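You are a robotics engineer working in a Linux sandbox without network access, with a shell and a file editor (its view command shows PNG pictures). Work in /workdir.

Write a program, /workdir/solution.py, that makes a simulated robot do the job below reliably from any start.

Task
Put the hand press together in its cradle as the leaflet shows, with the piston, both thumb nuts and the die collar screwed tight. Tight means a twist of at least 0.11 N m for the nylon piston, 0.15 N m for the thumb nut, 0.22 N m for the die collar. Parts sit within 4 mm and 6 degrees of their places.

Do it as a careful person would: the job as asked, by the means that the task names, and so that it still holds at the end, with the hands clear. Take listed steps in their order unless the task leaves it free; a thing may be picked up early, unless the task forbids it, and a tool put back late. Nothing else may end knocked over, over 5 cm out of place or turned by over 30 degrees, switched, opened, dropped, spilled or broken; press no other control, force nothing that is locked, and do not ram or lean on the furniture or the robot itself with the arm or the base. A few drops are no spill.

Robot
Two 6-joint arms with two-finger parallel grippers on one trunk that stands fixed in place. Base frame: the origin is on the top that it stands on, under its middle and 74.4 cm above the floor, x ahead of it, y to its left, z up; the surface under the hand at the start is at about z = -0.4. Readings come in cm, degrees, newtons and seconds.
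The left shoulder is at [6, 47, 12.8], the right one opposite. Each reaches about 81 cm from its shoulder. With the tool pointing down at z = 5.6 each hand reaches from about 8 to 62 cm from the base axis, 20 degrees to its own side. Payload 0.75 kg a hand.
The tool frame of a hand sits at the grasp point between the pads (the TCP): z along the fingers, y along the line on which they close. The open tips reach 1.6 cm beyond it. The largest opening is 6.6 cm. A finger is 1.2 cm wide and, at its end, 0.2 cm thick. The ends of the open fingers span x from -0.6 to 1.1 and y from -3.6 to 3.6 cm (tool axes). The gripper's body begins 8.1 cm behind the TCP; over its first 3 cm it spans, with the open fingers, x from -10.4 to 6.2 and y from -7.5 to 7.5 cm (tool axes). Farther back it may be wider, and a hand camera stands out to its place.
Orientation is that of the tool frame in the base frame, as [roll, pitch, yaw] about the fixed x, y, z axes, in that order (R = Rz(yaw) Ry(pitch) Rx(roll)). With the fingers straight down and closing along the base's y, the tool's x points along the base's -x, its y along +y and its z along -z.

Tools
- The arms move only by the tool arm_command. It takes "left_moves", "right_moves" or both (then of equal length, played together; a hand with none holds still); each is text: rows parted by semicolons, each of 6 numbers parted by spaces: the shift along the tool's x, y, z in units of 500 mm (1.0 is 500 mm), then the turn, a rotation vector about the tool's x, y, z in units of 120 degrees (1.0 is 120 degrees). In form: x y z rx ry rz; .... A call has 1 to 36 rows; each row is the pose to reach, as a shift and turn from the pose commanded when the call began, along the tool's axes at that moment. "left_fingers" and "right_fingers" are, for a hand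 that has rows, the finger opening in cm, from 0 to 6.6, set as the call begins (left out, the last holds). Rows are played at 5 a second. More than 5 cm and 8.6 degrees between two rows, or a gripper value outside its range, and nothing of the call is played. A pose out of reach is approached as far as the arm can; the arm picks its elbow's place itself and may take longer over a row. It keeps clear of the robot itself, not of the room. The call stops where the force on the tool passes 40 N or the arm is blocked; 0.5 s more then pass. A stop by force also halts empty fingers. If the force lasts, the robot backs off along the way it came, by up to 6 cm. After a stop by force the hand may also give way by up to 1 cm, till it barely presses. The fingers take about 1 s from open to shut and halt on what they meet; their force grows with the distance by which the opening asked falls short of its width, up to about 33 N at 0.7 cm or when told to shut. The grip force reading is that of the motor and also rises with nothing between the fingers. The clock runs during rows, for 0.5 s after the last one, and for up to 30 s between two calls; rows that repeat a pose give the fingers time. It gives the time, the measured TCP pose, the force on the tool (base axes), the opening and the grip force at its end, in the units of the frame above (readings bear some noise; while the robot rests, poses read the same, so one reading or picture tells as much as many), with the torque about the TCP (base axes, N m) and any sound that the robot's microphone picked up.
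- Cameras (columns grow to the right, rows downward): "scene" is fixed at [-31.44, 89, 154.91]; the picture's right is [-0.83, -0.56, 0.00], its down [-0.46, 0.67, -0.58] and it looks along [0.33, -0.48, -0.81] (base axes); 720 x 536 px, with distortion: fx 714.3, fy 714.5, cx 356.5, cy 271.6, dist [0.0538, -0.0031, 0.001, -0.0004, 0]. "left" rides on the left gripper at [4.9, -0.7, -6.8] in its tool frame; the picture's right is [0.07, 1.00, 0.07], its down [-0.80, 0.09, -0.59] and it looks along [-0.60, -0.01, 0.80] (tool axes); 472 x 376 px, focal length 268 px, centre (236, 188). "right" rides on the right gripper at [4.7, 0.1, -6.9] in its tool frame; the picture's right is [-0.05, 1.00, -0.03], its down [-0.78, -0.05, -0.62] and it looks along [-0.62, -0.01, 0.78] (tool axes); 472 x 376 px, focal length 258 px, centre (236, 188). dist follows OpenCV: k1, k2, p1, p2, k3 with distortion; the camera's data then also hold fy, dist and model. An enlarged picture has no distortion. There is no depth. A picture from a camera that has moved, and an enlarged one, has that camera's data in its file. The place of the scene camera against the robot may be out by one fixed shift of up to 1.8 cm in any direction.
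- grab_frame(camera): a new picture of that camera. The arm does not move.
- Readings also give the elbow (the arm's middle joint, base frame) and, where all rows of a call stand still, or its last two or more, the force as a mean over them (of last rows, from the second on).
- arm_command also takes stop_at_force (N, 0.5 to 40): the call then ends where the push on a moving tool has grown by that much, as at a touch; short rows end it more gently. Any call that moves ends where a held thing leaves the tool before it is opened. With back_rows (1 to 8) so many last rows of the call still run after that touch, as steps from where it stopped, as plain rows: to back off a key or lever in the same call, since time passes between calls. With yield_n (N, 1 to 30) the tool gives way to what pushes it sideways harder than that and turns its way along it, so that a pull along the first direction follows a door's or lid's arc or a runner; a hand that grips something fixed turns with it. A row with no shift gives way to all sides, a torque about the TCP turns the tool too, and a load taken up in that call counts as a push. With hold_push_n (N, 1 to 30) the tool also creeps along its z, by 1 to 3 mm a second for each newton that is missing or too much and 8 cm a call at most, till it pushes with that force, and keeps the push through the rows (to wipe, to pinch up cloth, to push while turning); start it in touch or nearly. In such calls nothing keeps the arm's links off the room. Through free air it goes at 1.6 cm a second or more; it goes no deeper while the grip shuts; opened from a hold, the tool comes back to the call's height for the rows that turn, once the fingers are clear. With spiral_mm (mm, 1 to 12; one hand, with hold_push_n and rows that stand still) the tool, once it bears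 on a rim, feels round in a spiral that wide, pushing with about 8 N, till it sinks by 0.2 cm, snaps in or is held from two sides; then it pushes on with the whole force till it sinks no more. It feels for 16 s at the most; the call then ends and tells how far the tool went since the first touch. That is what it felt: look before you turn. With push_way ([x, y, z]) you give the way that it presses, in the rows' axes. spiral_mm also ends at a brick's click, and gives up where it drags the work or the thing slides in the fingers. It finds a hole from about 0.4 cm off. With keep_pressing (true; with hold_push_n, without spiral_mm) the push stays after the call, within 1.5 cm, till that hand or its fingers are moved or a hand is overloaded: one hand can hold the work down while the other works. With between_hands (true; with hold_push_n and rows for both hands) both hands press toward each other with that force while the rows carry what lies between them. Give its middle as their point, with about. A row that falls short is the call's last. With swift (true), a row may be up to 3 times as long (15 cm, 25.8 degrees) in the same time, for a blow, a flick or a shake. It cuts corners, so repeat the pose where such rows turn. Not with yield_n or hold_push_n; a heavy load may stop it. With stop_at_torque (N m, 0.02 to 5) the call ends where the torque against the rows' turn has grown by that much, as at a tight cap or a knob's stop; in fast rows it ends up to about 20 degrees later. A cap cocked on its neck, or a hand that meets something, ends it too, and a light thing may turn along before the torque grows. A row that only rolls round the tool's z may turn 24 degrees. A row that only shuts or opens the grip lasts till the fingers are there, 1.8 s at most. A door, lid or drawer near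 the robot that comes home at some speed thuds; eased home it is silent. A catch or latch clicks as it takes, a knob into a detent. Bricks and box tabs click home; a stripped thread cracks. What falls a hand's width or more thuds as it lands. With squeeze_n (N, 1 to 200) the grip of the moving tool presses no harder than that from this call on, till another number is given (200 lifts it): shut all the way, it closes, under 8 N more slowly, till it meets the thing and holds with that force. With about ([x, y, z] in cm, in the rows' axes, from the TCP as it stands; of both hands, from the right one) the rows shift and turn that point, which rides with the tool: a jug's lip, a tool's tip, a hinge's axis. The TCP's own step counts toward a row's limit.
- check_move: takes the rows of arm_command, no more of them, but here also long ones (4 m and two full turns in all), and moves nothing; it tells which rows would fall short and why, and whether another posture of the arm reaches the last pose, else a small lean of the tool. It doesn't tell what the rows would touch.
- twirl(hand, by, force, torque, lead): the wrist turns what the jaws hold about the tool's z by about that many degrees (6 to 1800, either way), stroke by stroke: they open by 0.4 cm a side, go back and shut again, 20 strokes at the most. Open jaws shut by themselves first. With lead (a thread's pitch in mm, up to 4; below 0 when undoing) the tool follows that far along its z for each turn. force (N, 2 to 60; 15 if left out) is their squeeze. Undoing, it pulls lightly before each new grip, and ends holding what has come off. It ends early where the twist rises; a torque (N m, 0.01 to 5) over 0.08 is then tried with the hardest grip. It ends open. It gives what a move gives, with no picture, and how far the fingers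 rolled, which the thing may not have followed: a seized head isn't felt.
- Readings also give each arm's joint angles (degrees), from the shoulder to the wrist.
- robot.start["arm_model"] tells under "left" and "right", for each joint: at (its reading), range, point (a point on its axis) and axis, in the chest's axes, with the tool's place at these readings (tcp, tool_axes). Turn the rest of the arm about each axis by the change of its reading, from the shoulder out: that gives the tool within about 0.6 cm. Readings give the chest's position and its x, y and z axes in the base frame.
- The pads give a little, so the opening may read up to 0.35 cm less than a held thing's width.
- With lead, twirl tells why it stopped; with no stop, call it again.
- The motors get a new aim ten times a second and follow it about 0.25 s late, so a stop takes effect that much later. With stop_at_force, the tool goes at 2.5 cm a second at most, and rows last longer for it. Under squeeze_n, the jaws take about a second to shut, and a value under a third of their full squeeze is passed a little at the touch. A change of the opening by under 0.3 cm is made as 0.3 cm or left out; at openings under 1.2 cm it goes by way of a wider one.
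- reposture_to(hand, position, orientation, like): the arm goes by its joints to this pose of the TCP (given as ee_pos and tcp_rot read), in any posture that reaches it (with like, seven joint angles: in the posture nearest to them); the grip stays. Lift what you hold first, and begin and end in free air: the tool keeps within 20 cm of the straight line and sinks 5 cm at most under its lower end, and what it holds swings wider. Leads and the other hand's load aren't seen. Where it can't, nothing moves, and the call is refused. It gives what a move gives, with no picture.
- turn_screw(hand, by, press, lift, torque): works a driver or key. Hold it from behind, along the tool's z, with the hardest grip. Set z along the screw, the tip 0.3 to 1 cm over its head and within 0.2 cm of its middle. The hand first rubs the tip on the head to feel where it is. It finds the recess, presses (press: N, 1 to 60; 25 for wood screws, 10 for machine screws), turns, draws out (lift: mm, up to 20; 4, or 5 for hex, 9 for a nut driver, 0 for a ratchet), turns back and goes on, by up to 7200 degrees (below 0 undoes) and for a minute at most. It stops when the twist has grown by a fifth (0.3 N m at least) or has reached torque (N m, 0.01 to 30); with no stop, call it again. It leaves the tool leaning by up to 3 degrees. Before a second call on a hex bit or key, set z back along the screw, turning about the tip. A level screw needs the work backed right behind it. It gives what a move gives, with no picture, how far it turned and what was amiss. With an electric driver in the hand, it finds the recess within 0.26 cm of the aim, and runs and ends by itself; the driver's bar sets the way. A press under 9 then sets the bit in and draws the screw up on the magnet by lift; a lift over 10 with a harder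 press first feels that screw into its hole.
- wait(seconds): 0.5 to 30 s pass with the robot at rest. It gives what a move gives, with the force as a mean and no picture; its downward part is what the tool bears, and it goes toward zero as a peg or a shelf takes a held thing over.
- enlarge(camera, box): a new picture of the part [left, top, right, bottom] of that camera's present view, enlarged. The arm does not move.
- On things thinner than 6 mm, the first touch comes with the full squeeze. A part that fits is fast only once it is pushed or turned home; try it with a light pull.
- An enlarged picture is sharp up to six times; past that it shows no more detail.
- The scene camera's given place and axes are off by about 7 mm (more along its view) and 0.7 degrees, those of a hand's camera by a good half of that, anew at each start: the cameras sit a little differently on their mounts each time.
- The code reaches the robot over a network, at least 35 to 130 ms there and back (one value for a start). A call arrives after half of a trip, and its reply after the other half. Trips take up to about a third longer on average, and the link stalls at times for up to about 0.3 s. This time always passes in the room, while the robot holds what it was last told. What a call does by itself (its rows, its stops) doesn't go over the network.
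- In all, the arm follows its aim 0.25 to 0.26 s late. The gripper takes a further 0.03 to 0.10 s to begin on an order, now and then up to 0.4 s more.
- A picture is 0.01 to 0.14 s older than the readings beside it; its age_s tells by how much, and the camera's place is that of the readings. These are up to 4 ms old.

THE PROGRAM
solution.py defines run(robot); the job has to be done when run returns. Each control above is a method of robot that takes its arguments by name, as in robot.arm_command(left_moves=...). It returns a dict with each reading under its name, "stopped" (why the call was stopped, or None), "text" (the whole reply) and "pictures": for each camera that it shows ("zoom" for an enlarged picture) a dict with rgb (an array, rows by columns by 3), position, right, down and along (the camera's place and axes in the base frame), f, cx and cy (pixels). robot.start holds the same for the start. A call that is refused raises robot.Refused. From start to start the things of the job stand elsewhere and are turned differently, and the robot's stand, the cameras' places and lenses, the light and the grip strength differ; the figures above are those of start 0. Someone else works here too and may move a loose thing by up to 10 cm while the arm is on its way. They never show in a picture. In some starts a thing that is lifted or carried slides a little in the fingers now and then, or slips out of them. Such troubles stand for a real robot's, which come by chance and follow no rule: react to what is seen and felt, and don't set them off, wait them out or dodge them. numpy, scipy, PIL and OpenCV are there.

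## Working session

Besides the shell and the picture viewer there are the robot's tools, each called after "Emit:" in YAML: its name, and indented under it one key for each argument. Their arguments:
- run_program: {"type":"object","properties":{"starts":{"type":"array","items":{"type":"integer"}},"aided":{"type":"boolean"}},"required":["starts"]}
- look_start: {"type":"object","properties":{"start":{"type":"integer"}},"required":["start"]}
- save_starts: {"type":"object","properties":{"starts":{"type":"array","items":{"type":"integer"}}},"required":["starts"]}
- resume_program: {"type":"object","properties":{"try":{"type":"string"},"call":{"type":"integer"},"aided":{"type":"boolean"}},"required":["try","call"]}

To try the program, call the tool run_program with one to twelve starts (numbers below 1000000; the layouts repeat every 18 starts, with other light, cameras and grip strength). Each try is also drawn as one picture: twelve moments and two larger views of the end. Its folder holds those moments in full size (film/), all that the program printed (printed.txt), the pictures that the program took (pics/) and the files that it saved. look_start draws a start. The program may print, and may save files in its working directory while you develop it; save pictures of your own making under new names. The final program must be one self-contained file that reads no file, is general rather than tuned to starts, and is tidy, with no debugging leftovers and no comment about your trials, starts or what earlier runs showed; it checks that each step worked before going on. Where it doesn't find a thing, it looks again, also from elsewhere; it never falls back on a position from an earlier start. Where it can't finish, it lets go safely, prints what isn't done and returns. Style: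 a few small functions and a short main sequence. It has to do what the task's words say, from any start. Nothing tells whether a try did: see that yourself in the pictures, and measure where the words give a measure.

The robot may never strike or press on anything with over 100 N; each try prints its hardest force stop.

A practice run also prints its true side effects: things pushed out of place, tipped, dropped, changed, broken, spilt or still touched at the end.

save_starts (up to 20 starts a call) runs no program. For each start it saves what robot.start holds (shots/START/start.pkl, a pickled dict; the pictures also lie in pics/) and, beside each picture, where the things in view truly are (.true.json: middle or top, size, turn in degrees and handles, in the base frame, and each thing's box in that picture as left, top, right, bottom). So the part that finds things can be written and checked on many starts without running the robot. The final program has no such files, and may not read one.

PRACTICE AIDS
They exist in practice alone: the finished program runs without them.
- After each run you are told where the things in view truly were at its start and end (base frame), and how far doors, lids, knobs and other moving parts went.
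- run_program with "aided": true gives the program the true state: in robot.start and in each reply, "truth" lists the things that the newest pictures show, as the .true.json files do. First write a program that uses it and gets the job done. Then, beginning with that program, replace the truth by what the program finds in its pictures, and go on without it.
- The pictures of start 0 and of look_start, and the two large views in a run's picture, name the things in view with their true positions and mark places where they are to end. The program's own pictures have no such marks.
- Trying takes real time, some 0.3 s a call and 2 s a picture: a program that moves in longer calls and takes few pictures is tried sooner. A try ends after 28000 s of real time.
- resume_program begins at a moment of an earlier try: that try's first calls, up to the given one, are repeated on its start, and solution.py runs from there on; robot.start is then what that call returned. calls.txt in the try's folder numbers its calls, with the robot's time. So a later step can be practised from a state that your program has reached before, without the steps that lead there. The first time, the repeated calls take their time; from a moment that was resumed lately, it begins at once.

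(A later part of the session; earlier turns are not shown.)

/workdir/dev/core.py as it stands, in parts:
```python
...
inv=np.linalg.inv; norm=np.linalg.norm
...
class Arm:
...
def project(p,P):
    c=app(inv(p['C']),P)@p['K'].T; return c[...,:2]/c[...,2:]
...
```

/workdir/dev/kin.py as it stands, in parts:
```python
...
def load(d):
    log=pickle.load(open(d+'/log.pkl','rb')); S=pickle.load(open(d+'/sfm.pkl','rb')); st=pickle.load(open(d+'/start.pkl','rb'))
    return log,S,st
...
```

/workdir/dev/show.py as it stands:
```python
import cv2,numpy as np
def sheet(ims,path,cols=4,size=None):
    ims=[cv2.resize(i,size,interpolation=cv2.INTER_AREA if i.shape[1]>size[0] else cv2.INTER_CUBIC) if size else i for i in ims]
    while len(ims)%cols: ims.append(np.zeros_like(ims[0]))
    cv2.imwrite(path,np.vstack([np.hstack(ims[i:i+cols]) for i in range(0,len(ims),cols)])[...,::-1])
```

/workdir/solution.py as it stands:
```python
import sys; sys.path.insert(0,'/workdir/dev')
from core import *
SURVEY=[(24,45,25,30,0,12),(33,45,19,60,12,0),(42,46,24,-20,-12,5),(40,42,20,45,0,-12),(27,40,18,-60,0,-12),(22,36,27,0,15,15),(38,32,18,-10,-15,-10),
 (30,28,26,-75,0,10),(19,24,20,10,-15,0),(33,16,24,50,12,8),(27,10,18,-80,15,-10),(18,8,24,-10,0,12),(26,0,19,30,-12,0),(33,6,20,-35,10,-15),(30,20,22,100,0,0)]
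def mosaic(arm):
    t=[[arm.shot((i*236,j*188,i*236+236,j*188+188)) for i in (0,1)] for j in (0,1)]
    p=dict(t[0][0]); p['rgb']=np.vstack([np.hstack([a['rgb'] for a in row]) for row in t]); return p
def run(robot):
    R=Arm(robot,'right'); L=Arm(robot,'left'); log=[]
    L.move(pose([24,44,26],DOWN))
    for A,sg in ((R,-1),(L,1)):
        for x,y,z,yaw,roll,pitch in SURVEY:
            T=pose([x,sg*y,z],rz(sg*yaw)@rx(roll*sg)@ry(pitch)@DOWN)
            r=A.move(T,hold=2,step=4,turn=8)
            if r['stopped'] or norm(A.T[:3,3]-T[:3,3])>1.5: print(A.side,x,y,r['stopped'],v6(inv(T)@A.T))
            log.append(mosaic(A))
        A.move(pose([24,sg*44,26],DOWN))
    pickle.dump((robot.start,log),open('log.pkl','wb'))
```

Emit:
run_program:
  starts: [117,118,119,120,121,122,123,124,125]
  aided: true

```text
start 117: the program ran to its end; ended at 110 s after 153 calls; force stops 0; side effects: none; picture: runs/008_start117/film.png
truly, at the start (base frame, cm): pale press bar middle [23.4, 40.1, 2.5], turned 99.0 degrees; brass barrel middle [38.7, -32.4, 3.1], turned 172.0 degrees; dark press bar middle [31.7, 39.4, 1.9], turned 103.0 degrees; steel die middle [24.2, -22.4, 0.7], turned 66.0 degrees; nylon piston middle [29.6, -39.5, 1.4], turned 18.0 degrees; thumb nut middle [17.3, -22.5, 0.0], turned 92.0 degrees; thumb nut middle [36.7, -38.0, 0.7], turned 140.0 degrees; die collar middle [39.0, -24.8, 0.8], turned 35.0 degrees; press cradle middle [23.3, 3.6, 3.8], turned -93.0 degrees; brass parts board middle [29.7, -29.3, 0.3], turned -94.0 degrees; hand press leaflet middle [56.2, 1.4, 12.5], turned -99.0 degrees; ribbed bar board middle [28.5, 39.9, 0.2], turned -92.0 degrees
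truly, at the end (base frame, cm): pale press bar middle [23.4, 40.1, 2.5], turned 99.0 degrees; brass barrel middle [38.7, -32.4, 3.1], turned 172.0 degrees; dark press bar middle [31.7, 39.4, 1.9], turned 103.0 degrees; steel die middle [24.2, -22.4, 0.7], turned 66.0 degrees; nylon piston middle [29.6, -39.5, 1.4], turned 18.0 degrees; thumb nut middle [17.3, -22.5, 0.0], turned 92.0 degrees; thumb nut middle [36.7, -38.0, 0.7], turned 140.0 degrees; die collar middle [39.0, -24.8, 0.8], turned 35.0 degrees; ribbed bar board middle [28.5, 39.9, 0.2], turned -92.0 degrees; brass parts board middle [29.7, -29.3, 0.3], turned -94.0 degrees

start 118: the program ran to its end; ended at 106 s after 153 calls; force stops 0; side effects: none; picture: runs/008_start118/film.png
truly, at the start (base frame, cm): pale press bar middle [26.2, 51.2, 2.8], turned 92.0 degrees; brass barrel middle [41.5, -8.7, 3.3], turned 88.0 degrees; dark press bar middle [37.6, 51.2, 2.2], turned 95.0 degrees; steel die middle [40.7, -20.9, 0.9], turned 177.0 degrees; nylon piston middle [49.3, -28.4, 1.2], turned -41.0 degrees; thumb nut middle [50.6, -20.8, 0.4], turned 92.0 degrees; die collar middle [42.5, -28.5, 1.0], turned -128.0 degrees; press cradle middle [29.4, 11.4, 3.9], turned -87.0 degrees; pink food colour bottle middle [51.4, -72.6, 40.1], turned -87.0 degrees; hand press leaflet middle [62.6, 8.9, 12.7], turned -81.0 degrees; ribbed bar board middle [32.6, 51.4, 0.5], turned -89.0 degrees
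truly, at the end (base frame, cm): pale press bar middle [26.2, 51.2, 2.8], turned 92.0 degrees; brass barrel middle [41.5, -8.7, 3.3], turned 88.0 degrees; dark press bar middle [37.6, 51.2, 2.2], turned 95.0 degrees; steel die middle [40.7, -20.9, 0.9], turned 177.0 degrees; nylon piston middle [49.3, -28.4, 1.2], turned -41.0 degrees; thumb nut middle [27.4, -31.7, 0.2], turned -124.0 degrees; thumb nut middle [50.6, -20.8, 0.4], turned 92.0 degrees; die collar middle [42.5, -28.5, 1.0], turned -128.0 degrees; ribbed bar board middle [32.6, 51.4, 0.5], turned -89.0 degrees; brass parts board middle [39.1, -19.6, 0.6], turned -89.0 degrees; press cradle middle [29.4, 11.4, 3.9], turned -87.0 degrees; pink food colour bottle middle [51.4, -72.6, 40.1], turned -87.0 degrees

start 119: the program ran to its end; ended at 106 s after 153 calls; force stops 0; side effects: none; picture: runs/008_start119/film.png
truly, at the start (base frame, cm): pale press bar middle [23.7, 37.4, 3.0], turned 98.0 degrees; brass barrel middle [43.2, -22.7, 3.9], turned 85.0 degrees; dark press bar middle [34.4, 36.9, 2.3], turned 74.0 degrees; steel die middle [28.4, -34.7, 1.4], turned 85.0 degrees; nylon piston middle [37.7, -34.9, 2.1], turned -24.0 degrees; thumb nut middle [41.6, -45.0, 1.4], turned 143.0 degrees; thumb nut middle [29.2, -21.8, 1.4], turned 168.0 degrees; die collar middle [29.0, -45.0, 1.4], turned 143.0 degrees; press cradle middle [26.7, -2.2, 4.6], turned -87.0 degrees; brass parts board middle [35.6, -33.7, 1.0], turned -87.0 degrees; hand press leaflet middle [58.6, 3.8, 13.0], turned -86.0 degrees; ribbed bar board middle [27.4, 37.2, 0.7], turned -95.0 degrees
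truly, at the end (base frame, cm): pale press bar middle [23.7, 37.4, 3.0], turned 98.0 degrees; brass barrel middle [43.2, -22.7, 3.9], turned 85.0 degrees; dark press bar middle [34.4, 36.9, 2.3], turned 74.0 degrees; steel die middle [28.4, -34.7, 1.4], turned 85.0 degrees; nylon piston middle [37.7, -34.9, 2.1], turned -24.0 degrees; thumb nut middle [41.6, -45.0, 1.4], turned 143.0 degrees; thumb nut middle [29.2, -21.8, 1.4], turned 168.0 degrees; die collar middle [29.0, -45.0, 1.4], turned 143.0 degrees; ribbed bar board middle [27.4, 37.2, 0.7], turned -95.0 degrees; brass parts board middle [35.6, -33.7, 1.0], turned -87.0 degrees

start 120: the program ran to its end; ended at 108 s after 153 calls; force stops 0; side effects: none; picture: runs/008_start120/film.png
truly, at the start (base frame, cm): pale press bar middle [26.5, 42.9, 3.2], turned -103.0 degrees; brass barrel middle [45.9, -25.6, 3.7], turned 96.0 degrees; dark press bar middle [37.6, 40.9, 2.6], turned 73.0 degrees; steel die middle [30.3, -21.2, 1.3], turned -36.0 degrees; nylon piston middle [26.0, -31.4, 1.6], turned -142.0 degrees; thumb nut middle [28.7, -24.4, 1.3], turned -19.0 degrees; thumb nut middle [37.8, -40.9, 1.3], turned 124.0 degrees; die collar middle [28.8, -44.6, 1.0], turned 64.0 degrees; press cradle middle [32.9, 1.7, 4.4], turned -107.0 degrees; hand press leaflet middle [61.1, 5.2, 13.0], turned -91.0 degrees; ribbed bar board middle [31.3, 41.8, 0.9], turned -103.0 degrees; brass parts board middle [36.6, -31.6, 0.9], turned -91.0 degrees
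truly, at the end (base frame, cm): pale press bar middle [26.5, 42.9, 3.2], turned -103.0 degrees; brass barrel middle [45.9, -25.6, 3.7], turned 96.0 degrees; dark press bar middle [37.6, 40.9, 2.6], turned 73.0 degrees; steel die middle [30.3, -21.2, 1.3], turned -36.0 degrees; nylon piston middle [26.0, -31.4, 1.6], turned -142.0 degrees; thumb nut middle [28.7, -24.4, 1.3], turned -19.0 degrees; thumb nut middle [37.8, -40.9, 1.3], turned 124.0 degrees; die collar middle [28.8, -44.6, 1.0], turned 64.0 degrees; ribbed bar board middle [31.3, 41.8, 0.9], turned -103.0 degrees; brass parts board middle [36.6, -31.6, 0.9], turned -91.0 degrees

start 121: the program ran to its end; ended at 111 s after 153 calls; force stops 0; side effects: none; picture: runs/008_start121/film.png
truly, at the start (base frame, cm): pale press bar middle [36.6, 40.7, 3.2], turned -111.0 degrees; brass barrel middle [41.4, -23.0, 3.7], turned -89.0 degrees; dark press bar middle [45.7, 40.3, 2.6], turned 85.0 degrees; steel die middle [19.2, -28.2, 0.7], turned 73.0 degrees; nylon piston middle [33.0, -18.1, 2.0], turned -144.0 degrees; thumb nut middle [24.2, -20.8, 1.4], turned -156.0 degrees; thumb nut middle [18.1, -36.9, 0.7], turned 151.0 degrees; die collar middle [28.4, -33.6, 1.5], turned 108.0 degrees; press cradle middle [33.6, 3.3, 4.4], turned -124.0 degrees; brass parts board middle [31.9, -27.2, 1.1], turned -96.0 degrees; hand press leaflet middle [59.2, -3.6, 13.2], turned -101.0 degrees; ribbed bar board middle [40.8, 40.7, 1.0], turned -95.0 degrees
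truly, at the end (base frame, cm): pale press bar middle [36.6, 40.7, 3.2], turned -111.0 degrees; brass barrel middle [41.4, -23.0, 3.7], turned -89.0 degrees; dark press bar middle [45.7, 40.3, 2.6], turned 85.0 degrees; steel die middle [19.2, -28.2, 0.7], turned 73.0 degrees; nylon piston middle [33.0, -18.1, 2.0], turned -144.0 degrees; thumb nut middle [24.2, -20.8, 1.4], turned -156.0 degrees; thumb nut middle [18.1, -36.9, 0.7], turned 151.0 degrees; die collar middle [28.4, -33.6, 1.5], turned 108.0 degrees; ribbed bar board middle [40.8, 40.7, 1.0], turned -95.0 degrees; brass parts board middle [31.9, -27.2, 1.1], turned -96.0 degrees

start 122: the program ran to its end; ended at 109 s after 153 calls; force stops 0; side effects: none; picture: runs/008_start122/film.png
truly, at the start (base frame, cm): pale press bar middle [15.4, 21.0, 2.5], turned 101.0 degrees; brass barrel middle [44.5, -38.6, 3.3], turned 102.0 degrees; dark press bar middle [24.0, 22.7, 1.9], turned 98.0 degrees; steel die middle [39.5, -54.9, 0.9], turned -54.0 degrees; nylon piston middle [43.6, -50.3, 1.6], turned -122.0 degrees; thumb nut middle [32.3, -56.8, 0.9], turned -126.0 degrees; thumb nut middle [32.6, -36.6, 0.9], turned -5.0 degrees; die collar middle [23.9, -36.6, 0.6], turned -58.0 degrees; press cradle middle [25.4, -14.9, 4.0], turned -79.0 degrees; brass parts board middle [36.4, -46.0, 0.5], turned -77.0 degrees; ribbed bar board middle [19.1, 21.8, 0.3], turned -79.0 degrees; hand press leaflet middle [54.4, -6.5, 12.6], turned -79.0 degrees
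truly, at the end (base frame, cm): pale press bar middle [15.4, 21.0, 2.5], turned 101.0 degrees; brass barrel middle [44.5, -38.6, 3.3], turned 102.0 degrees; dark press bar middle [24.0, 22.7, 1.9], turned 98.0 degrees; steel die middle [39.5, -54.9, 0.9], turned -54.0 degrees; nylon piston middle [43.6, -50.3, 1.6], turned -122.0 degrees; thumb nut middle [32.3, -56.8, 0.9], turned -126.0 degrees; thumb nut middle [32.6, -36.6, 0.9], turned -5.0 degrees; die collar middle [23.9, -36.6, 0.6], turned -58.0 degrees; brass parts board middle [36.4, -46.0, 0.5], turned -77.0 degrees; ribbed bar board middle [19.1, 21.8, 0.3], turned -79.0 degrees; press cradle middle [25.4, -14.9, 4.0], turned -79.0 degrees

start 123: the program ran to its end; ended at 104 s after 153 calls; force stops 0; side effects: none; picture: runs/008_start123/film.png
truly, at the start (base frame, cm): pale press bar middle [27.2, 32.0, 2.3], turned 97.0 degrees; brass barrel middle [37.9, -40.8, 3.3], turned 110.0 degrees; dark press bar middle [35.3, 33.3, 1.6], turned 97.0 degrees; steel die middle [42.9, -31.1, 0.7], turned -115.0 degrees; nylon piston middle [25.7, -39.7, 1.4], turned -21.0 degrees; thumb nut middle [24.0, -30.5, 0.7], turned 22.0 degrees; thumb nut middle [42.4, -36.2, 0.7], turned -94.0 degrees; die collar middle [24.6, -48.4, 0.7], turned -168.0 degrees; press cradle middle [28.9, -5.1, 4.0], turned -87.0 degrees; ribbed bar board middle [32.3, 32.4, 0.0], turned -78.0 degrees; hand press leaflet middle [59.2, 1.5, 12.3], turned -97.0 degrees; brass parts board middle [32.2, -42.7, 0.3], turned -91.0 degrees
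truly, at the end (base frame, cm): pale press bar middle [27.2, 32.0, 2.3], turned 97.0 degrees; brass barrel middle [37.9, -40.8, 3.3], turned 110.0 degrees; dark press bar middle [35.3, 33.3, 1.6], turned 97.0 degrees; steel die middle [42.9, -31.1, 0.7], turned -115.0 degrees; nylon piston middle [25.7, -39.7, 1.4], turned -21.0 degrees; thumb nut middle [24.0, -30.5, 0.7], turned 22.0 degrees; thumb nut middle [42.4, -36.2, 0.7], turned -94.0 degrees; die collar middle [24.6, -48.4, 0.7], turned -168.0 degrees; brass parts board middle [32.2, -42.7, 0.3], turned -91.0 degrees; ribbed bar board middle [32.3, 32.4, 0.0], turned -78.0 degrees

start 124: the program ran to its end; ended at 108 s after 153 calls; force stops 0; side effects: none; picture: runs/008_start124/film.png
truly, at the start (base frame, cm): pale press bar middle [28.3, 48.1, 2.8], turned -122.0 degrees; brass barrel middle [36.2, -19.5, 3.4], turned -157.0 degrees; dark press bar middle [37.5, 43.8, 2.2], turned -124.0 degrees; steel die middle [29.4, -14.3, 1.1], turned -55.0 degrees; nylon piston middle [19.9, -30.1, 1.7], turned 72.0 degrees; thumb nut middle [19.6, -16.8, 1.1], turned 64.0 degrees; die collar middle [16.7, -38.3, 0.4], turned 9.0 degrees; press cradle middle [28.3, 6.6, 4.1], turned -97.0 degrees; brass parts board middle [28.4, -24.6, 0.7], turned -93.0 degrees; hand press leaflet middle [58.2, -0.5, 12.9], turned -91.0 degrees; ribbed bar board middle [32.9, 46.0, 0.6], turned -115.0 degrees
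truly, at the end (base frame, cm): pale press bar middle [28.3, 48.1, 2.8], turned -122.0 degrees; brass barrel middle [36.2, -19.5, 3.4], turned -157.0 degrees; dark press bar middle [37.5, 43.8, 2.2], turned -124.0 degrees; steel die middle [29.4, -14.3, 1.1], turned -55.0 degrees; nylon piston middle [19.9, -30.1, 1.7], turned 72.0 degrees; thumb nut middle [25.5, -46.4, 0.4], turned -2.0 degrees; thumb nut middle [19.6, -16.8, 1.1], turned 64.0 degrees; die collar middle [16.7, -38.3, 0.4], turned 9.0 degrees; ribbed bar board middle [32.9, 46.0, 0.6], turned -115.0 degrees; brass parts board middle [28.4, -24.6, 0.7], turned -93.0 degrees

start 125: the program ran to its end; ended at 106 s after 153 calls; force stops 0; side effects: none; picture: runs/008_start125/film.png
truly, at the start (base frame, cm): pale press bar middle [33.5, 44.5, 2.5], turned -75.0 degrees; brass barrel middle [32.9, -17.4, 3.2], turned 46.0 degrees; dark press bar middle [42.0, 47.0, 1.9], turned 88.0 degrees; steel die middle [17.3, -31.4, 0.8], turned 93.0 degrees; nylon piston middle [31.2, -33.8, 1.4], turned 80.0 degrees; thumb nut middle [23.0, -21.4, 0.8], turned 178.0 degrees; thumb nut middle [13.3, -13.4, 0.0], turned -81.0 degrees; die collar middle [23.5, -33.1, 0.8], turned -106.0 degrees; press cradle middle [27.0, 8.6, 3.9], turned -115.0 degrees; hand press leaflet middle [54.4, -5.0, 12.5], turned -104.0 degrees; brass parts board middle [23.4, -24.5, 0.4], turned -98.0 degrees; ribbed bar board middle [37.7, 45.6, 0.3], turned -89.0 degrees
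truly, at the end (base frame, cm): pale press bar middle [33.5, 44.5, 2.5], turned -75.0 degrees; brass barrel middle [32.9, -17.4, 3.2], turned 46.0 degrees; dark press bar middle [42.0, 47.0, 1.9], turned 88.0 degrees; steel die middle [17.3, -31.4, 0.8], turned 93.0 degrees; nylon piston middle [31.2, -33.8, 1.4], turned 80.0 degrees; thumb nut middle [23.0, -21.4, 0.8], turned 178.0 degrees; thumb nut middle [13.3, -13.4, 0.0], turned -81.0 degrees; die collar middle [23.5, -33.1, 0.8], turned -106.0 degrees; ribbed bar board middle [37.7, 45.6, 0.3], turned -89.0 degrees; brass parts board middle [23.4, -24.5, 0.4], turned -98.0 degrees; press cradle middle [27.0, 8.6, 3.9], turned -115.0 degrees
```

```bash
cd /workdir/dev; cat > /tmp/f.py <<'EOF'
import sys; sys.path.insert(0,'/workdir/dev')
from core import *; from show import *
x=pickle.load(open('../runs/005_start0/par.pkl','rb'))['x']; st=pickle.load(open('../runs/005_start0/start.pkl','rb'))
A=Arm(st,'right',x[:12]); L=pickle.load(open('../runs/005_start0/log.pkl','rb'))[:40]
print(A.mount)
img=np.median([p['rgb'] for p in L],axis=0).astype(np.uint8); img=np.clip((img/255)**.5*300,0,255).astype(np.uint8)
p=dict(C=A.mount,K=np.array([[L[0]['f'],0,L[0]['cx']-.5],[0,L[0]['f'],L[0]['cy']-.5],[0,0,1]]))
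ims=[]
for y in (3.3,-3.3):
    X,Z=np.meshgrid(np.arange(-4,4,.0125),np.arange(-7,2.4,.0125)); u=project(p,np.stack([X,np.full_like(X,y),Z],-1)).astype(np.float32)
    o=cv2.remap(img,u[...,0],u[...,1],cv2.INTER_LINEAR)
    for k in range(-4,5): cv2.line(o,(int((k+4)*80),0),(int((k+4)*80),999),(255,0,0) if k==0 else (0,255,0),1)
    for k in range(-7,3): cv2.line(o,(0,int((k+7)*80)),(999,int((k+7)*80)),(255,0,0) if k==0 else (0,255,0),1)
    ims.append(o)
cv2.imwrite('../pics/a.png',np.hstack(ims+[img[:ims[0].shape[0]]])[...,::-1])
EOF
python3 /tmp/f.py
```

```text
[[-0.05 -0.78 -0.62  4.09]
 [ 1.   -0.05 -0.01 -0.05]
 [-0.02 -0.62  0.79 -6.83]
 [ 0.    0.    0.    1.  ]]
```

View /workdir/pics/a.png

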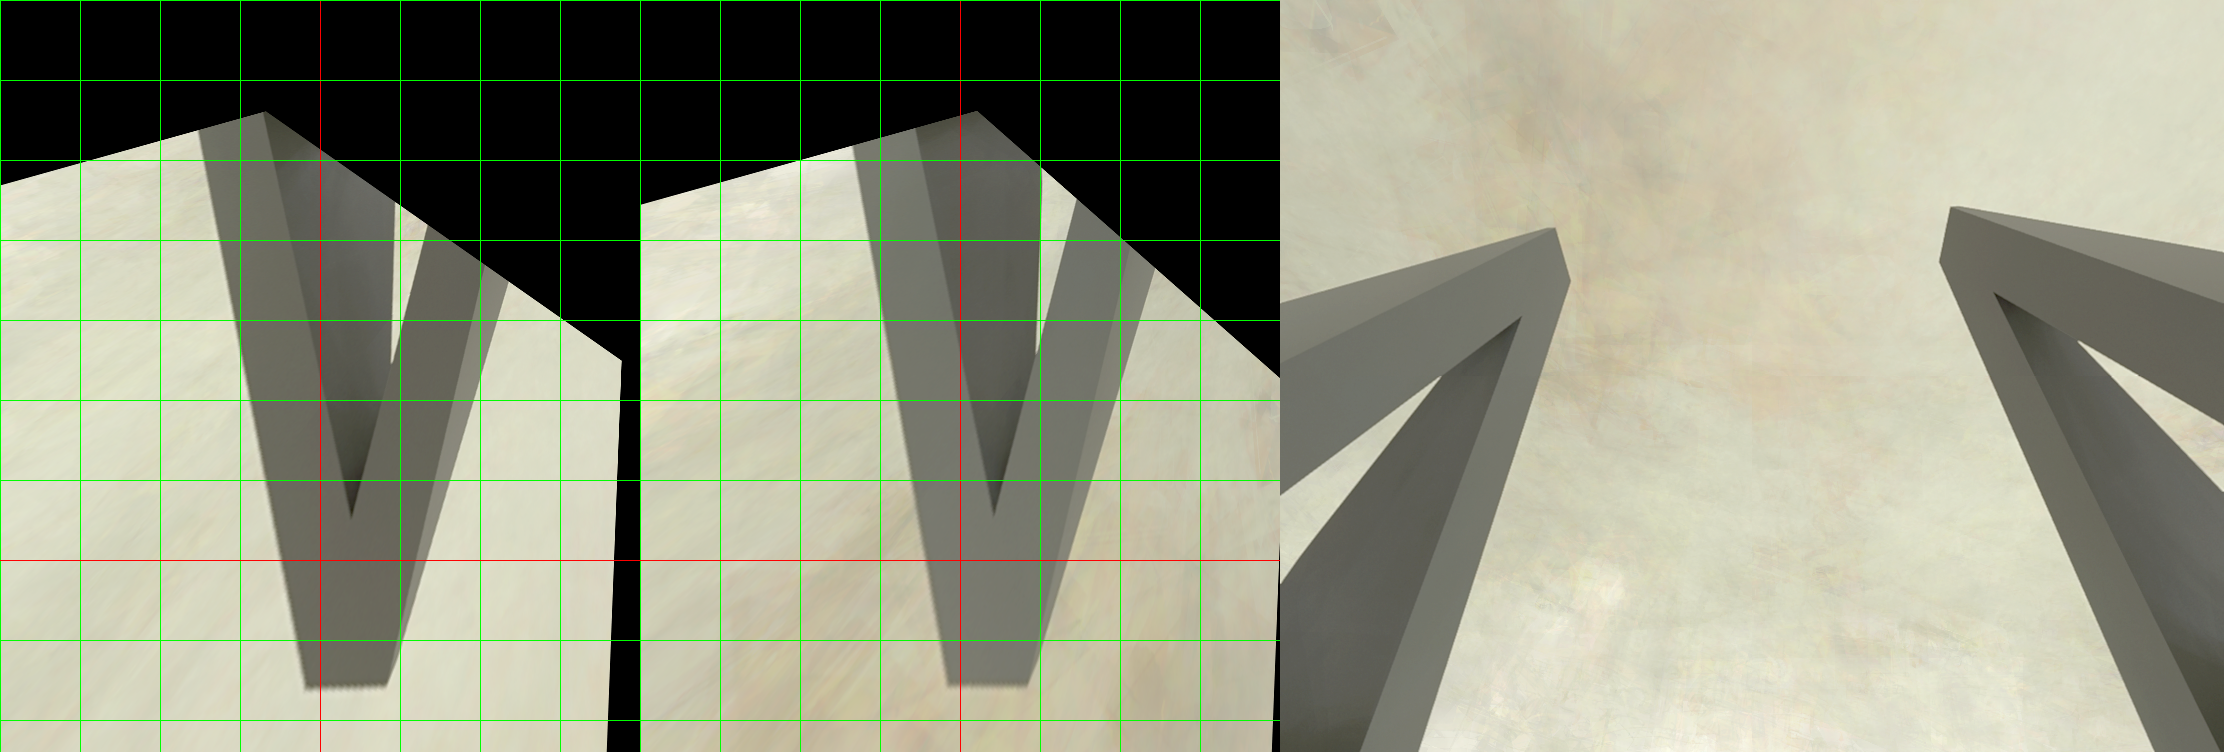

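```bash
mkdir -p /workdir/src; cd /workdir
cat > src/10_geometry.py <<'EOF'
"""Puts the hand press together in its cradle.

Lengths are in cm and angles in degrees; a pose is a 4 x 4 matrix in the base frame.
The arms first calibrate themselves on pictures of the bench. Every part is then found,
and measured again in the hand, by fitting its edges to the hand cameras' pictures.
"""
import itertools

import cv2
import numpy as np
from numpy.linalg import inv, norm
from scipy.optimize import least_squares
from scipy.spatial import ConvexHull
from scipy.spatial.transform import Rotation

UP = np.array([0.0, 0.0, 1.0])
DOWN = np.diag([-1.0, 1.0, -1.0])


class Trouble(Exception):
    """A step did not work out."""


# ---------------------------------------------------------------- geometry

def pose(place=(0, 0, 0), turn=np.eye(3)):
    T = np.eye(4)
    T[:3, :3], T[:3, 3] = turn, place
    return T


def rot(vector):
    return cv2.Rodrigues(np.radians(np.asarray(vector, float)))[0]


def rx(angle):
    return rot([angle, 0, 0])


def ry(angle):
    return rot([0, angle, 0])


def rz(angle):
    return rot([0, 0, angle])


def rotvec(T):
    return Rotation.from_matrix(T[:3, :3]).as_rotvec(degrees=True)


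def unit(v):
    return np.asarray(v, float) / (norm(v, axis=-1, keepdims=True) + 1e-12)


def apply(T, points):
    return np.asarray(points, float) @ T[:3, :3].T + T[:3, 3]


def moved(T, shift=(0, 0, 0), turn=(0, 0, 0), about=None):
    """The pose turned about a point (its own origin by default) and shifted, in base axes."""
    about = T[:3, 3] if about is None else about
    R = rot(turn)
    return pose(about + shift - R @ about, R) @ T


def raised(T, height):
    return moved(T, UP * height)


def heading(v):
    return np.degrees(np.arctan2(v[1], v[0]))


def wrapped(angle, period=360):
    return (angle + period / 2) % period - period / 2


def tilt(T):
    return np.degrees(np.arccos(np.clip(T[2, 2], -1, 1)))


def swing(a, b):
    """The rotation vector that takes direction a to direction b."""
    axis = np.cross(a, b)
    return unit(axis) * np.degrees(np.arctan2(norm(axis), a @ b))


EOF
cat > src/20_shapes.py <<'EOF'
# ---------------------------------------------------------------- shapes

def circle(r, z, x=0.0):
    a = np.linspace(0, 2 * np.pi, 28 if r > 0.6 else 12, endpoint=False)
    return np.c_[x + r * np.cos(a), r * np.sin(a), np.full(len(a), z)]


def rod(r, low, high, x=0.0):
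    return np.vstack([circle(r, low, x), circle(r, high, x)])


def slab(half_outline, low, high):
    return np.array([(x, s * y, z) for x, y in half_outline for s in (1, -1) for z in (low, high)])


def pair(piece, mirror=(-1, 1, 1)):
    return [piece, piece * mirror]


class Shape:
    """Convex pieces and the rims of their holes (points, piece, facing), with edge samples."""

    def __init__(self, pieces, rims=(), spacing=0.25):
        self.corners = np.vstack(pieces)
        self.planes, edges = [], []
        for k, points in enumerate(pieces):
            hull = ConvexHull(points)
            normals = hull.equations[:, :3]
            self.planes.append(np.unique(hull.equations.round(5), axis=0))
            for f, (corners, others) in enumerate(zip(hull.simplices, hull.neighbors)):
                edges += [np.r_[points[corners[c - 1]], points[corners[c - 2]], normals[f], normals[g], k, 0]
                          for c, g in enumerate(others) if g > f and normals[f] @ normals[g] < 0.9999]
        for points, k, facing in rims:
            edges += [np.r_[a, b, UP * facing, UP * facing, k, 1]
                      for a, b in zip(points, np.roll(points, 1, axis=0))]
        edges = np.array(edges)
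        length = norm(edges[:, 3:6] - edges[:, :3], axis=1)
        count = np.maximum(1, np.round(length / spacing)).astype(int)
        share = np.concatenate([(np.arange(n) + 0.5) / n for n in count])[:, None]
        start, end, self.side_a, self.side_b, flags = np.hsplit(np.repeat(edges, count, axis=0), [3, 6, 9, 12])
        self.points = start + share * (end - start)
        self.along = unit(end - start)
        self.length = np.repeat(length / count, count)
        self.piece = flags[:, 0]
        self.sharp = ((self.side_a * self.side_b).sum(1) < 0.85) | (flags[:, 1] > 0)

    def hides(self, eye, points, own=-1, margin=0.01):
        hidden = np.zeros(len(points), bool)
        for k, planes in enumerate(self.planes):
            a = planes[:, :3] @ eye + planes[:, 3] - margin
            b = points @ planes[:, :3].T + planes[:, 3] - margin
            t = a / (a - b + 1e-12)
            enter = np.where(a > 0, np.where(b > 0, 2, t), 0).max(1)
            leave = np.where((a <= 0) & (b > 0), t, 1).min(1)
            hidden |= (enter < leave) & (own != k)
        return hidden

    def visible(self, eye):
        """Indices of the samples that show as edges from this point."""
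        sight = unit(eye - self.points)
        a, b = (self.side_a * sight).sum(1), (self.side_b * sight).sum(1)
        k = np.flatnonzero((a * b < 0) | (self.sharp & (a > 0.05) & (b > 0.05)))
        return k[~self.hides(eye, self.points[k], self.piece[k])]

    def distance(self, points):
        return np.min([(points @ p[:, :3].T + p[:, 3]).max(-1) for p in self.planes], axis=0)


BAR = 1.24
BAR_PIECES = [slab([(-7.06, 1.27), (-1.98, 3.2), (1.98, 3.2), (7.06, 1.27)], 0, BAR),
              *pair(slab([(7.06, 1.27), (8.49, 1.05)], 0, BAR)),
              *pair(slab([(8.49, 1.05), (13.39, 1.05), (13.68, 0.76)], 0, BAR))]
POST = np.array([(x, y, z) for x in (10.95, 13.02)
                 for y, z in ((1.17, 2.74), (2.49, 2.74), (2.49, 9.08), (1.44, 9.08), (1.17, 8.35))])
END_STOP = np.vstack([slab([(13.82, 1.89), (14.96, 1.89)], 2.74, 5.15),
                      slab([(14.08, 1.89), (14.96, 1.89)], 5.15, 5.87)])
STUD_X = 4.9
SHAPES = {
    "cradle": Shape([slab([(-15.6, 5.2), (15.6, 5.2)], 0, 0.42), slab([(-15.08, 4.22), (15.08, 4.22)], 0.42, 2.74),
                     *pair(POST), *pair(POST * (1, -1, 1)), *pair(END_STOP),
                     *pair(slab([(10.95, 1.17), (13.02, 1.17)], 2.74, 4.16))], spacing=0.5),
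    "pale bar": Shape(BAR_PIECES + [rod(0.32, BAR, 2.5)], spacing=0.35),
    "dark bar": Shape(BAR_PIECES, [(circle(r, BAR, x), 0, 1) for r, x in ((1.55, 0), (0.38, STUD_X), (0.38, -STUD_X))],
                      spacing=0.35),
    "piston": Shape([rod(1.61, 0, 1.32), np.vstack([rod(1.09, 1.32, 6.4), circle(0.92, 6.6)])],
                    [(circle(0.39, 0), 0, -1)]),
    "barrel": Shape([slab([(-5.93, 0.75), (-1.12, 2.07), (1.12, 2.07), (5.93, 0.75)], 0, 0.33), rod(1.43, 0.33, 6.2),
                     *pair(rod(0.27, 0.33, 2.65, STUD_X))], [(circle(1.15, 6.2), 1, 1), (circle(1.15, 0), 0, -1)]),
    "nut": Shape([rod(0.7, 0, 0.45), rod(1.07, 0.45, 1.49)], [(circle(0.31, 1.49), 1, 1), (circle(0.31, 0), 0, -1)]),
    "die": Shape([rod(1.05, 0, 0.49), rod(1.42, 0.49, 0.87), rod(1.02, 0.87, 1.4)]),
    "collar": Shape([rod(1.92, 0, 1.58)], [(circle(1.1, 1.58), 0, 1), (circle(1.47, 0), 0, -1)]),
}
FINGER = Shape([np.array([(x, y, z) for z, xs, thick in ((1.58, (-0.17, 0.85), 0.2), (-6, (-1.55, 2.65), 2.0))
                          for x in xs for y in (0, thick)])], spacing=0.4)


EOF
cat > src/30_arm.py <<'EOF'
# ---------------------------------------------------------------- arms and cameras

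JOINTS = [0, 1, 3, 4, 5, 6]
WIDE = 6.6


def camera_pose(picture):
    axes = np.c_[picture["right"], picture["down"], picture["along"]]
    return pose(picture["position"], Rotation.from_matrix(axes).as_matrix())


def finger_poses(tool, opening):
    return [tool @ pose((0, side * opening / 2, 0), np.diag([1, side, 1])) for side in (1, -1)]


class View:
    """A hand camera's picture with the true poses of the camera and the tool."""

    def __init__(self, arm, picture, rgb):
        self.arm, self.joints, self.opening, self.rgb = arm, arm.joints, arm.opening, rgb
        self.read = camera_pose(picture) @ inv(arm.given_mount)
        f = picture["f"]
        self.lens = np.array([[f, 0, picture["cx"] - 0.5], [0, f, picture["cy"] - 0.5], [0, 0, 1]])
        self.locate()

    def locate(self):
        self.tool = self.arm.correction(self.joints) @ self.read
        self.camera = self.tool @ self.arm.mount
        self.eye = self.camera[:3, 3]
        self.matrix = self.lens @ inv(self.camera)[:3]

    def project(self, points):
        p = points @ self.matrix[:, :3].T + self.matrix[:, 3]
        return p[..., :2] / np.maximum(p[..., 2:], 0.5)

    def shows(self, points):
        """Which points lie in the picture and not behind a finger."""
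        u = self.project(points)
        shown = (u > 3).all(1) & (u < np.array(self.rgb.shape[1::-1]) - 4).all(1)
        for T in finger_poses(self.tool, self.opening):
            shown &= ~FINGER.hides(apply(inv(T), self.eye), apply(inv(T), points), margin=0.08)
        return shown

    def flattened(self, image, corner, cell, size):
        """The image laid on a level grid that begins at corner, and where it is valid."""
        H = self.matrix @ np.array([[cell, 0, corner[0]], [0, cell, corner[1]], [0, 0, corner[2]], [0, 0, 1]])
        clear = np.ones(self.rgb.shape[:2], np.uint8)
        for T in finger_poses(self.tool, self.opening):
            outline = cv2.convexHull(self.project(apply(T, FINGER.points)).astype(np.int32))
            cv2.fillConvexPoly(clear, outline, 0)
            cv2.polylines(clear, [outline], True, 0, 16)
        flat, valid = (cv2.warpPerspective(a, H, size, flags=cv2.INTER_LINEAR | cv2.WARP_INVERSE_MAP)
                       for a in (image, clear))
        ahead = H[2, 0] * np.arange(size[0]) + H[2, 1] * np.arange(size[1])[:, None] + H[2, 2] > 1
        return flat, (valid > 0) & ahead


class Arm:
    """One arm. Its joints and its camera are not quite where they read; `errors` holds by how much."""

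    def __init__(self, robot, side):
        self.robot, self.side = robot, side
        self.sign = 1 if side == "left" else -1
        model, chest = robot.start["arm_model"][side], np.array(robot.start["chest position"])
        self.rest, self.limits = np.array(model["at"])[JOINTS], np.array(model["range"])[JOINTS]
        self.axes, self.pivots = unit(np.array(model["axis"])[JOINTS]), np.array(model["point"])[JOINTS] + chest
        self.rest_tool = pose(model["tcp"] + chest, Rotation.from_matrix(np.transpose(model["tool_axes"])).as_matrix())
        self.errors = np.zeros(12)
        self.take(robot.start)
        picture = robot.start["pictures"][side]
        self.given_mount = inv(self.read) @ camera_pose(picture)
        self.focal, self.frame = picture["f"], np.array(picture["rgb"].shape[1::-1])

    def take(self, reply):
        angles = Rotation.from_euler("xyz", reply[self.side + "_tcp_rot"], degrees=True)
        self.read = pose(reply[self.side + "_ee_pos"], angles.as_matrix())
        self.joints = np.array(reply[self.side + "_joint angles"])[JOINTS]
        self.opening = reply[self.side + "_opening"]
        self.reply = reply
        return reply

    @property
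    def tool(self):
        return self.correction(self.joints) @ self.read

    @property
    def mount(self):
        return pose(self.errors[6:9], rot(self.errors[9:])) @ self.given_mount

    def chain(self, joints):
        T, axes, pivots = np.eye(4), [], []
        for axis, pivot, angle in zip(self.axes, self.pivots, joints - self.rest):
            axes.append(T[:3, :3] @ axis)
            pivots.append(apply(T, pivot))
            T = T @ moved(np.eye(4), turn=axis * angle, about=pivot)
        return T @ self.rest_tool, np.array(axes), np.array(pivots)

    def correction(self, joints):
        """From the tool pose that is read to the true one."""
        return self.chain(joints + self.errors[:6])[0] @ inv(self.chain(joints)[0])

    def solve(self, target, spare=8):
        """Joint readings for a true tool pose, or None if it is out of reach."""
        joints = np.array([0, 0, 90, 0, 90, 0.0])
        bearing = heading(target[:3, 3] - self.pivots[0])
        joints[0] = -self.sign * bearing
        joints[5] = self.sign * wrapped(heading(-target[:3, 0]) - bearing)
        for _ in range(25):
            T, axes, pivots = self.chain(joints)
            miss = np.r_[target[:3, 3] - T[:3, 3], 0.3 * rotvec(target @ inv(T))]
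            if norm(miss) < 0.003:
                joints -= self.errors[:6]
                inside = (joints > self.limits[:, 0] + spare) & (joints < self.limits[:, 1] - spare)
                return joints if inside.all() and joints[4] > 15 else None
            J = np.r_[np.radians(np.cross(axes, T[:3, 3] - pivots)).T, 0.3 * axes.T]
            step = np.linalg.solve(J.T @ J + 1e-4 * np.eye(6), J.T @ miss)
            joints += step * min(1, 25 / abs(step).max())
        return None

    def picture(self, box):
        return self.robot.enlarge(camera=self.side, box=[float(b) for b in box])["pictures"]["zoom"]

    def wide_view(self):
        """The whole field of view at twice the sharpness."""
        w, h = self.frame // 2
        tiles = [[self.picture((i * w, j * h, i * w + w, j * h + h)) for i in (0, 1)] for j in (0, 1)]
        return View(self, tiles[0][0], np.vstack([np.hstack([t["rgb"] for t in row]) for row in tiles]))

    def close_view(self, point, radius):
        p = apply(inv(self.tool @ self.mount), point)
        half = self.frame / 2 * np.clip(self.focal * radius / max(p[2], 1) / (self.frame[1] / 2), 1 / 6, 1)
        middle = np.clip(self.frame / 2 + self.focal * p[:2] / max(p[2], 1), half, self.frame - half)
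        picture = self.picture(np.r_[middle - half, middle + half])
        return View(self, picture, picture["rgb"])


EOF
cat > src/40_calibration.py <<'EOF'
# ---------------------------------------------------------------- calibration

def log_image(view, blur):
    return cv2.GaussianBlur(np.log(view.rgb.astype(np.float32) + 12), (0, 0), blur)


def bench_marks(view, cell=0.06, size=800):
    """Specks on the bench: their rough places, their rays in the camera, their descriptors."""
    middle = view.eye[:2] + 8 * unit(view.camera[:2, 2])
    corner = np.r_[middle - cell * size / 2, 0]
    flat, valid = view.flattened(log_image(view, 0.8).mean(2), corner, cell, (size, size))
    detail = np.clip(128 + 600 * (flat - cv2.GaussianBlur(flat, (0, 0), 12)), 0, 255).astype(np.uint8)
    mask = cv2.erode(valid.astype(np.uint8), np.ones((15, 15)))
    keys, descriptors = cv2.SIFT_create(contrastThreshold=0.02).detectAndCompute(detail, mask)
    best = np.argsort([-key.response for key in keys])[:1200]
    places = corner + cell * np.array([(*keys[k].pt, 0) for k in best]).reshape(-1, 3)
    return places, unit(apply(inv(view.camera), places)), descriptors[best] if len(best) else None


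def shared_marks(views):
    """Rows of (view, other view, ray, other ray) for specks that two pictures share."""
    marks, rows = [bench_marks(view) for view in views], []
    for i, j in itertools.combinations(range(len(views)), 2):
        (place_i, ray_i, look_i), (place_j, ray_j, look_j) = marks[i], marks[j]
        if norm(views[i].eye - views[j].eye) > 36 or min(len(place_i), len(place_j)) < 20:
            continue
        found = [(a.queryIdx, a.trainIdx) for a, b in cv2.BFMatcher().knnMatch(look_i, look_j, k=2)
                 if a.distance < 0.75 * b.distance and norm(place_i[a.queryIdx] - place_j[a.trainIdx]) < 10]
        if len(found) < 12:
            continue
        a, b = np.transpose(found)
        good = cv2.findHomography(place_i[a, :2], place_j[b, :2], cv2.RANSAC, 0.15)[1].ravel() > 0
        if good.sum() >= 12:
            rows += [np.r_[i, j, ray_i[u], ray_j[v]] for u, v in zip(a[good][:60], b[good][:60])]
    return np.array(rows)


def calibrate(arms, views):
    """Sets the arms' errors so that the pictures agree on the bench top, and returns its height."""
    rows = shared_marks(views)
    if len(rows) < 500:
        raise Trouble("the bench shows too few marks to calibrate the arms")
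    i, j = rows[:, :2].T.astype(int)
    usual = np.r_[np.tile([1, 1, 1, 3, 3, 3, 0.5, 0.5, 0.5, 0.4, 0.4, 0.3], len(arms)), 1]

    def misses(x, tolerance):
        for arm, errors in zip(arms, x[:-1].reshape(-1, 12)):
            arm.errors = errors
        for view in views:
            view.locate()
        cameras = np.array([view.camera for view in views])
        spots, ranges = [], 0
        for k, rays in ((i, rows[:, 2:5]), (j, rows[:, 5:8])):
            rays = np.einsum("nab,nb->na", cameras[k, :3, :3], rays)
            reach = (x[-1] - cameras[k, 2, 3]) / rays[:, 2]
            spots.append(cameras[k, :2, 3] + reach[:, None] * rays[:, :2])
            ranges = ranges - reach / rays[:, 2]
        across = unit(np.cross(cameras[j, :3, 3] - cameras[i, :3, 3], rays)[:, :2])
        gap = (spots[1] - spots[0]) * 1000 / ranges[:, None]
        off = np.r_[(gap * across).sum(1), (gap * across[:, ::-1] * (1, -1)).sum(1)]
        return np.r_[np.sign(off) * tolerance * np.sqrt(np.log1p((off / tolerance) ** 2)), 3 * x / usual]

    x = np.zeros(len(usual))
    for tolerance in (20, 3, 0.8):
        x = least_squares(misses, x, args=(tolerance,), max_nfev=15).x
    if np.median(abs(misses(x, 0.8))) > 1:
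        raise Trouble("the arms' calibration does not settle")
    return x[-1]


EOF
cat > build.py <<'EOF'
import glob,sys
src=''.join(open(f).read() for f in sorted(glob.glob('/workdir/src/*.py')))
extra=open(sys.argv[1]).read() if len(sys.argv)>1 else ''
open('/workdir/dev/sol.py','w').write(src)
if len(sys.argv)>1 or 'def run(' in src: open('/workdir/solution.py','w').write(src.rstrip()+'\n'+('\n\n'+extra if extra else ''))
EOF
cat > dev/data.py <<'EOF'
import sys,glob,pickle,types,os,time
sys.path.insert(0,'/workdir/dev')
from sol import *
from show import sheet
np.set_printoptions(precision=2,suppress=True,linewidth=220)
NAMES={'pale press bar':'pale bar','dark press bar':'dark bar','brass barrel':'barrel','steel die':'die','nylon piston':'piston','thumb nut':'nut','die collar':'collar','press cradle':'cradle'}
def truth(n):
    import json
    out=[]
    for k in (n%18,n%18+18):
      for c in ('scene','right','left'):
        for t in json.load(open(f'/workdir/shots/{k}/pics/000_{c}.true.json'))['things']:
            if not any(o['name']==t['name'] and norm(np.subtract(o['centre'],t['centre']))<.5 for o in out): out.append(t)
    for t in out: t['kind']=NAMES.get(t['name'])
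    return out
def survey(n,cal=True):
    st,log=pickle.load(open(glob.glob(f'/workdir/runs/00[78]_start{n}/log.pkl')[0],'rb'))
    rb=types.SimpleNamespace(start=st); arms={s:Arm(rb,s) for s in('right','left')}; views=[]; z=None
    if cal:
        x,z=pickle.load(open(f'/workdir/dev/cal/{n}.pkl','rb'))
        for s in arms: arms[s].errors=x[s]
    for k,p in enumerate(log):
        if n<117 and k==0: continue
        a=arms[p['side']]; a.joints=p['q']; a.opening=p['opening']; views.append(View(a,p,p['rgb']))
    return arms,views,z
EOF
cat > dev/t_cal.py <<'EOF'
from data import *
import sol
os.makedirs('cal',exist_ok=True)
for n in map(int,sys.argv[1:]):
    arms,views,_=survey(n,False); t=time.time()
    old=sol.shared_marks; box={}
    def sm(v): box['r']=old(v); box['t']=time.time()-t; return box['r']
    sol.shared_marks=sm
    z=calibrate(list(arms.values()),views); sol.shared_marks=old
    zt=[t_['foot_top_z'][0] for t_ in truth(n) if t_['kind']=='cradle'][0]
    print(n,len(box['r']),'t %.0f %.0f'%(box['t'],time.time()-t),'z %.2f true %.1f'%(z,zt),arms['right'].errors,arms['left'].errors,flush=True)
    pickle.dump(({s:a.errors for s,a in arms.items()},z),open(f'cal/{n}.pkl','wb'))
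EOF
python3 build.py; cd dev; export OMP_NUM_THREADS=1; (python3 t_cal.py $(seq 108 116) >/tmp/a & python3 t_cal.py $(seq 117 125) > /tmp/b; wait); cat /tmp/a /tmp/b
```

```text
108 5924 t 9 13 z -0.36 true -0.4 [-0.47 -0.19  0.08  0.91  0.49 -2.42 -0.14  0.26  0.4   0.26  0.06 -0.02] [-0.35  0.18 -0.27  1.11  0.28  1.7   0.06  0.19 -0.72 -0.07 -0.26  0.  ]
109 3407 t 9 15 z 0.17 true -0.1 [-2.12 -0.1  -0.6   4.28  2.96  2.71 -0.5  -0.33  0.51 -0.22 -0.05  0.03] [-0.14 -0.2  -0.22  1.17 -0.2  -1.53 -0.34 -0.13  0.05 -0.09  0.07  0.01]
110 2956 t 10 15 z 0.20 true -0.1 [-0.15 -0.3  -0.17  0.87 -1.09  2.39  0.24  0.43 -0.71 -0.2   0.31  0.03] [-1.33 -0.   -0.71  2.77  0.83 -5.    0.07  0.01  0.4   0.18  0.1   0.05]
111 4516 t 9 15 z -0.47 true -0.3 [ 0.06  0.05  0.14  0.73 -1.59  0.02 -0.53 -0.01  1.19 -0.1   0.21  0.02] [-0.34  0.14  0.33  0.02 -0.84  3.6   0.03 -0.06 -0.33 -0.13 -0.24 -0.03]
112 5452 t 8 13 z -0.16 true 0.0 [-0.7  -0.14  0.24  2.08 -0.92 -2.36 -0.39  0.12  0.13  0.2  -0.25 -0.04] [ 2.06  0.47 -0.33 -5.83 -1.08  0.33 -0.66  0.25  0.42 -0.16 -0.03  0.01]
113 4587 t 9 13 z -0.21 true -0.5 [ 0.21 -0.39  0.26 -1.49 -0.48 -1.86  0.15  0.04  0.42  0.06 -0.16 -0.01] [ 0.69 -0.38 -0.09 -0.75 -1.64 -0.26 -0.23  0.21  0.4  -0.1   0.36  0.01]
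114 4908 t 9 14 z -1.04 true -0.9 [-1.65  0.31 -0.38  2.89  2.66 -1.64 -0.22 -0.06 -0.17 -0.29 -0.07 -0.03] [ 0.23  0.15  0.31  0.75 -1.38  0.78  0.09  0.65  0.35  0.23 -0.15 -0.02]
115 4505 t 10 15 z 0.17 true 0.0 [ 0.57 -0.25 -0.11  0.15 -0.81  1.39  0.55  0.1  -0.47 -0.11  0.09  0.01] [ 0.17  0.22 -0.54 -1.93  2.58 -3.88  0.15  0.29 -0.5   0.02 -0.06  0.04]
116 3255 t 10 16 z -0.24 true 0.0 [ 0.21  0.5   0.01 -0.72  0.09 -0.63 -0.51 -0.1   0.19 -0.32  0.15 -0.01] [-1.32  0.06  0.17  3.55  0.59 -0.54 -0.23  0.65  0.28  0.27  0.24  0.02]
117 5564 t 11 17 z -1.01 true -0.8 [ 1.17  0.23  0.2  -2.25 -1.01  0.76 -0.31  0.15  0.67  0.16 -0.2   0.  ] [ 0.31  0.04  0.39 -1.68  0.82  1.13  0.08 -0.18  0.   -0.19 -0.33 -0.01]
118 4770 t 11 17 z -0.47 true -0.6 [ 0.45  0.22 -0.37 -2.59 -0.11  0.7   0.12 -0.09 -0.33  0.   -0.44 -0.  ] [-0.38 -0.53  0.37  2.36 -2.3  -2.61 -0.83  0.09  0.64  0.02  0.24  0.  ]
119 6052 t 10 16 z -0.15 true -0.3 [-1.23 -0.29 -0.12  5.24 -1.91  0.09 -0.26  0.37  0.04 -0.01  0.17  0.02] [-1.   -0.02 -0.07  0.66  0.61 -1.16 -0.21  0.03 -0.71 -0.04  0.35  0.02]
120 4781 t 10 17 z -0.22 true -0.2 [-1.75 -0.18  0.08  3.62  1.43 -2.03  0.59  0.    0.05  0.13  0.22 -0.01] [-1.02 -0.11 -0.15  3.34  0.27 -0.89 -0.41 -0.27  0.02  0.13 -0.04 -0.  ]
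121 4667 t 10 16 z -0.05 true -0.1 [ 0.57 -0.23  0.29 -0.64  0.43 -0.22  0.71  0.27 -0.43 -0.57 -0.13 -0.01] [ 0.71  0.04  0.09 -2.61  1.51 -1.31 -0.19  0.24  0.12 -0.74  0.02  0.01]
122 6029 t 10 16 z -0.54 true -0.6 [ 1.69 -0.11 -0.02 -5.05 -0.22  2.85 -0.33  0.26 -0.03 -0.12 -0.28 -0.  ] [ 1.28  0.28 -0.59 -3.    0.18  1.59 -0.02  0.61 -0.6  -0.1  -0.33 -0.01]
123 6721 t 11 16 z -0.98 true -0.9 [-1.49 -0.2   0.23  2.82  0.82 -0.49  0.35  0.13 -0.5  -0.01 -0.09  0.  ] [ 0.62  0.16 -0.06 -0.71 -1.04  1.97 -0.05  0.2   0.39  0.13  0.39 -0.04]
124 6859 t 10 16 z -0.50 true -0.4 [-0.54 -0.16  0.37  2.   -1.19  1.54 -0.83  0.07  0.27  0.16  0.06  0.07] [ 0.5   0.16  0.19 -1.99 -0.69  0.65 -0.46  0.22  1.12  0.34  0.02  0.02]
125 4412 t 8 12 z -0.76 true -0.8 [ 0.59  0.3  -0.24 -1.75 -0.69  0.3  -0.27  0.45 -0.3   0.03  0.13 -0.01] [-0.24 -0.04 -0.08  0.76 -0.64  0.86 -0.57 -0.11  0.36 -0.41 -0.   -0.01]
```

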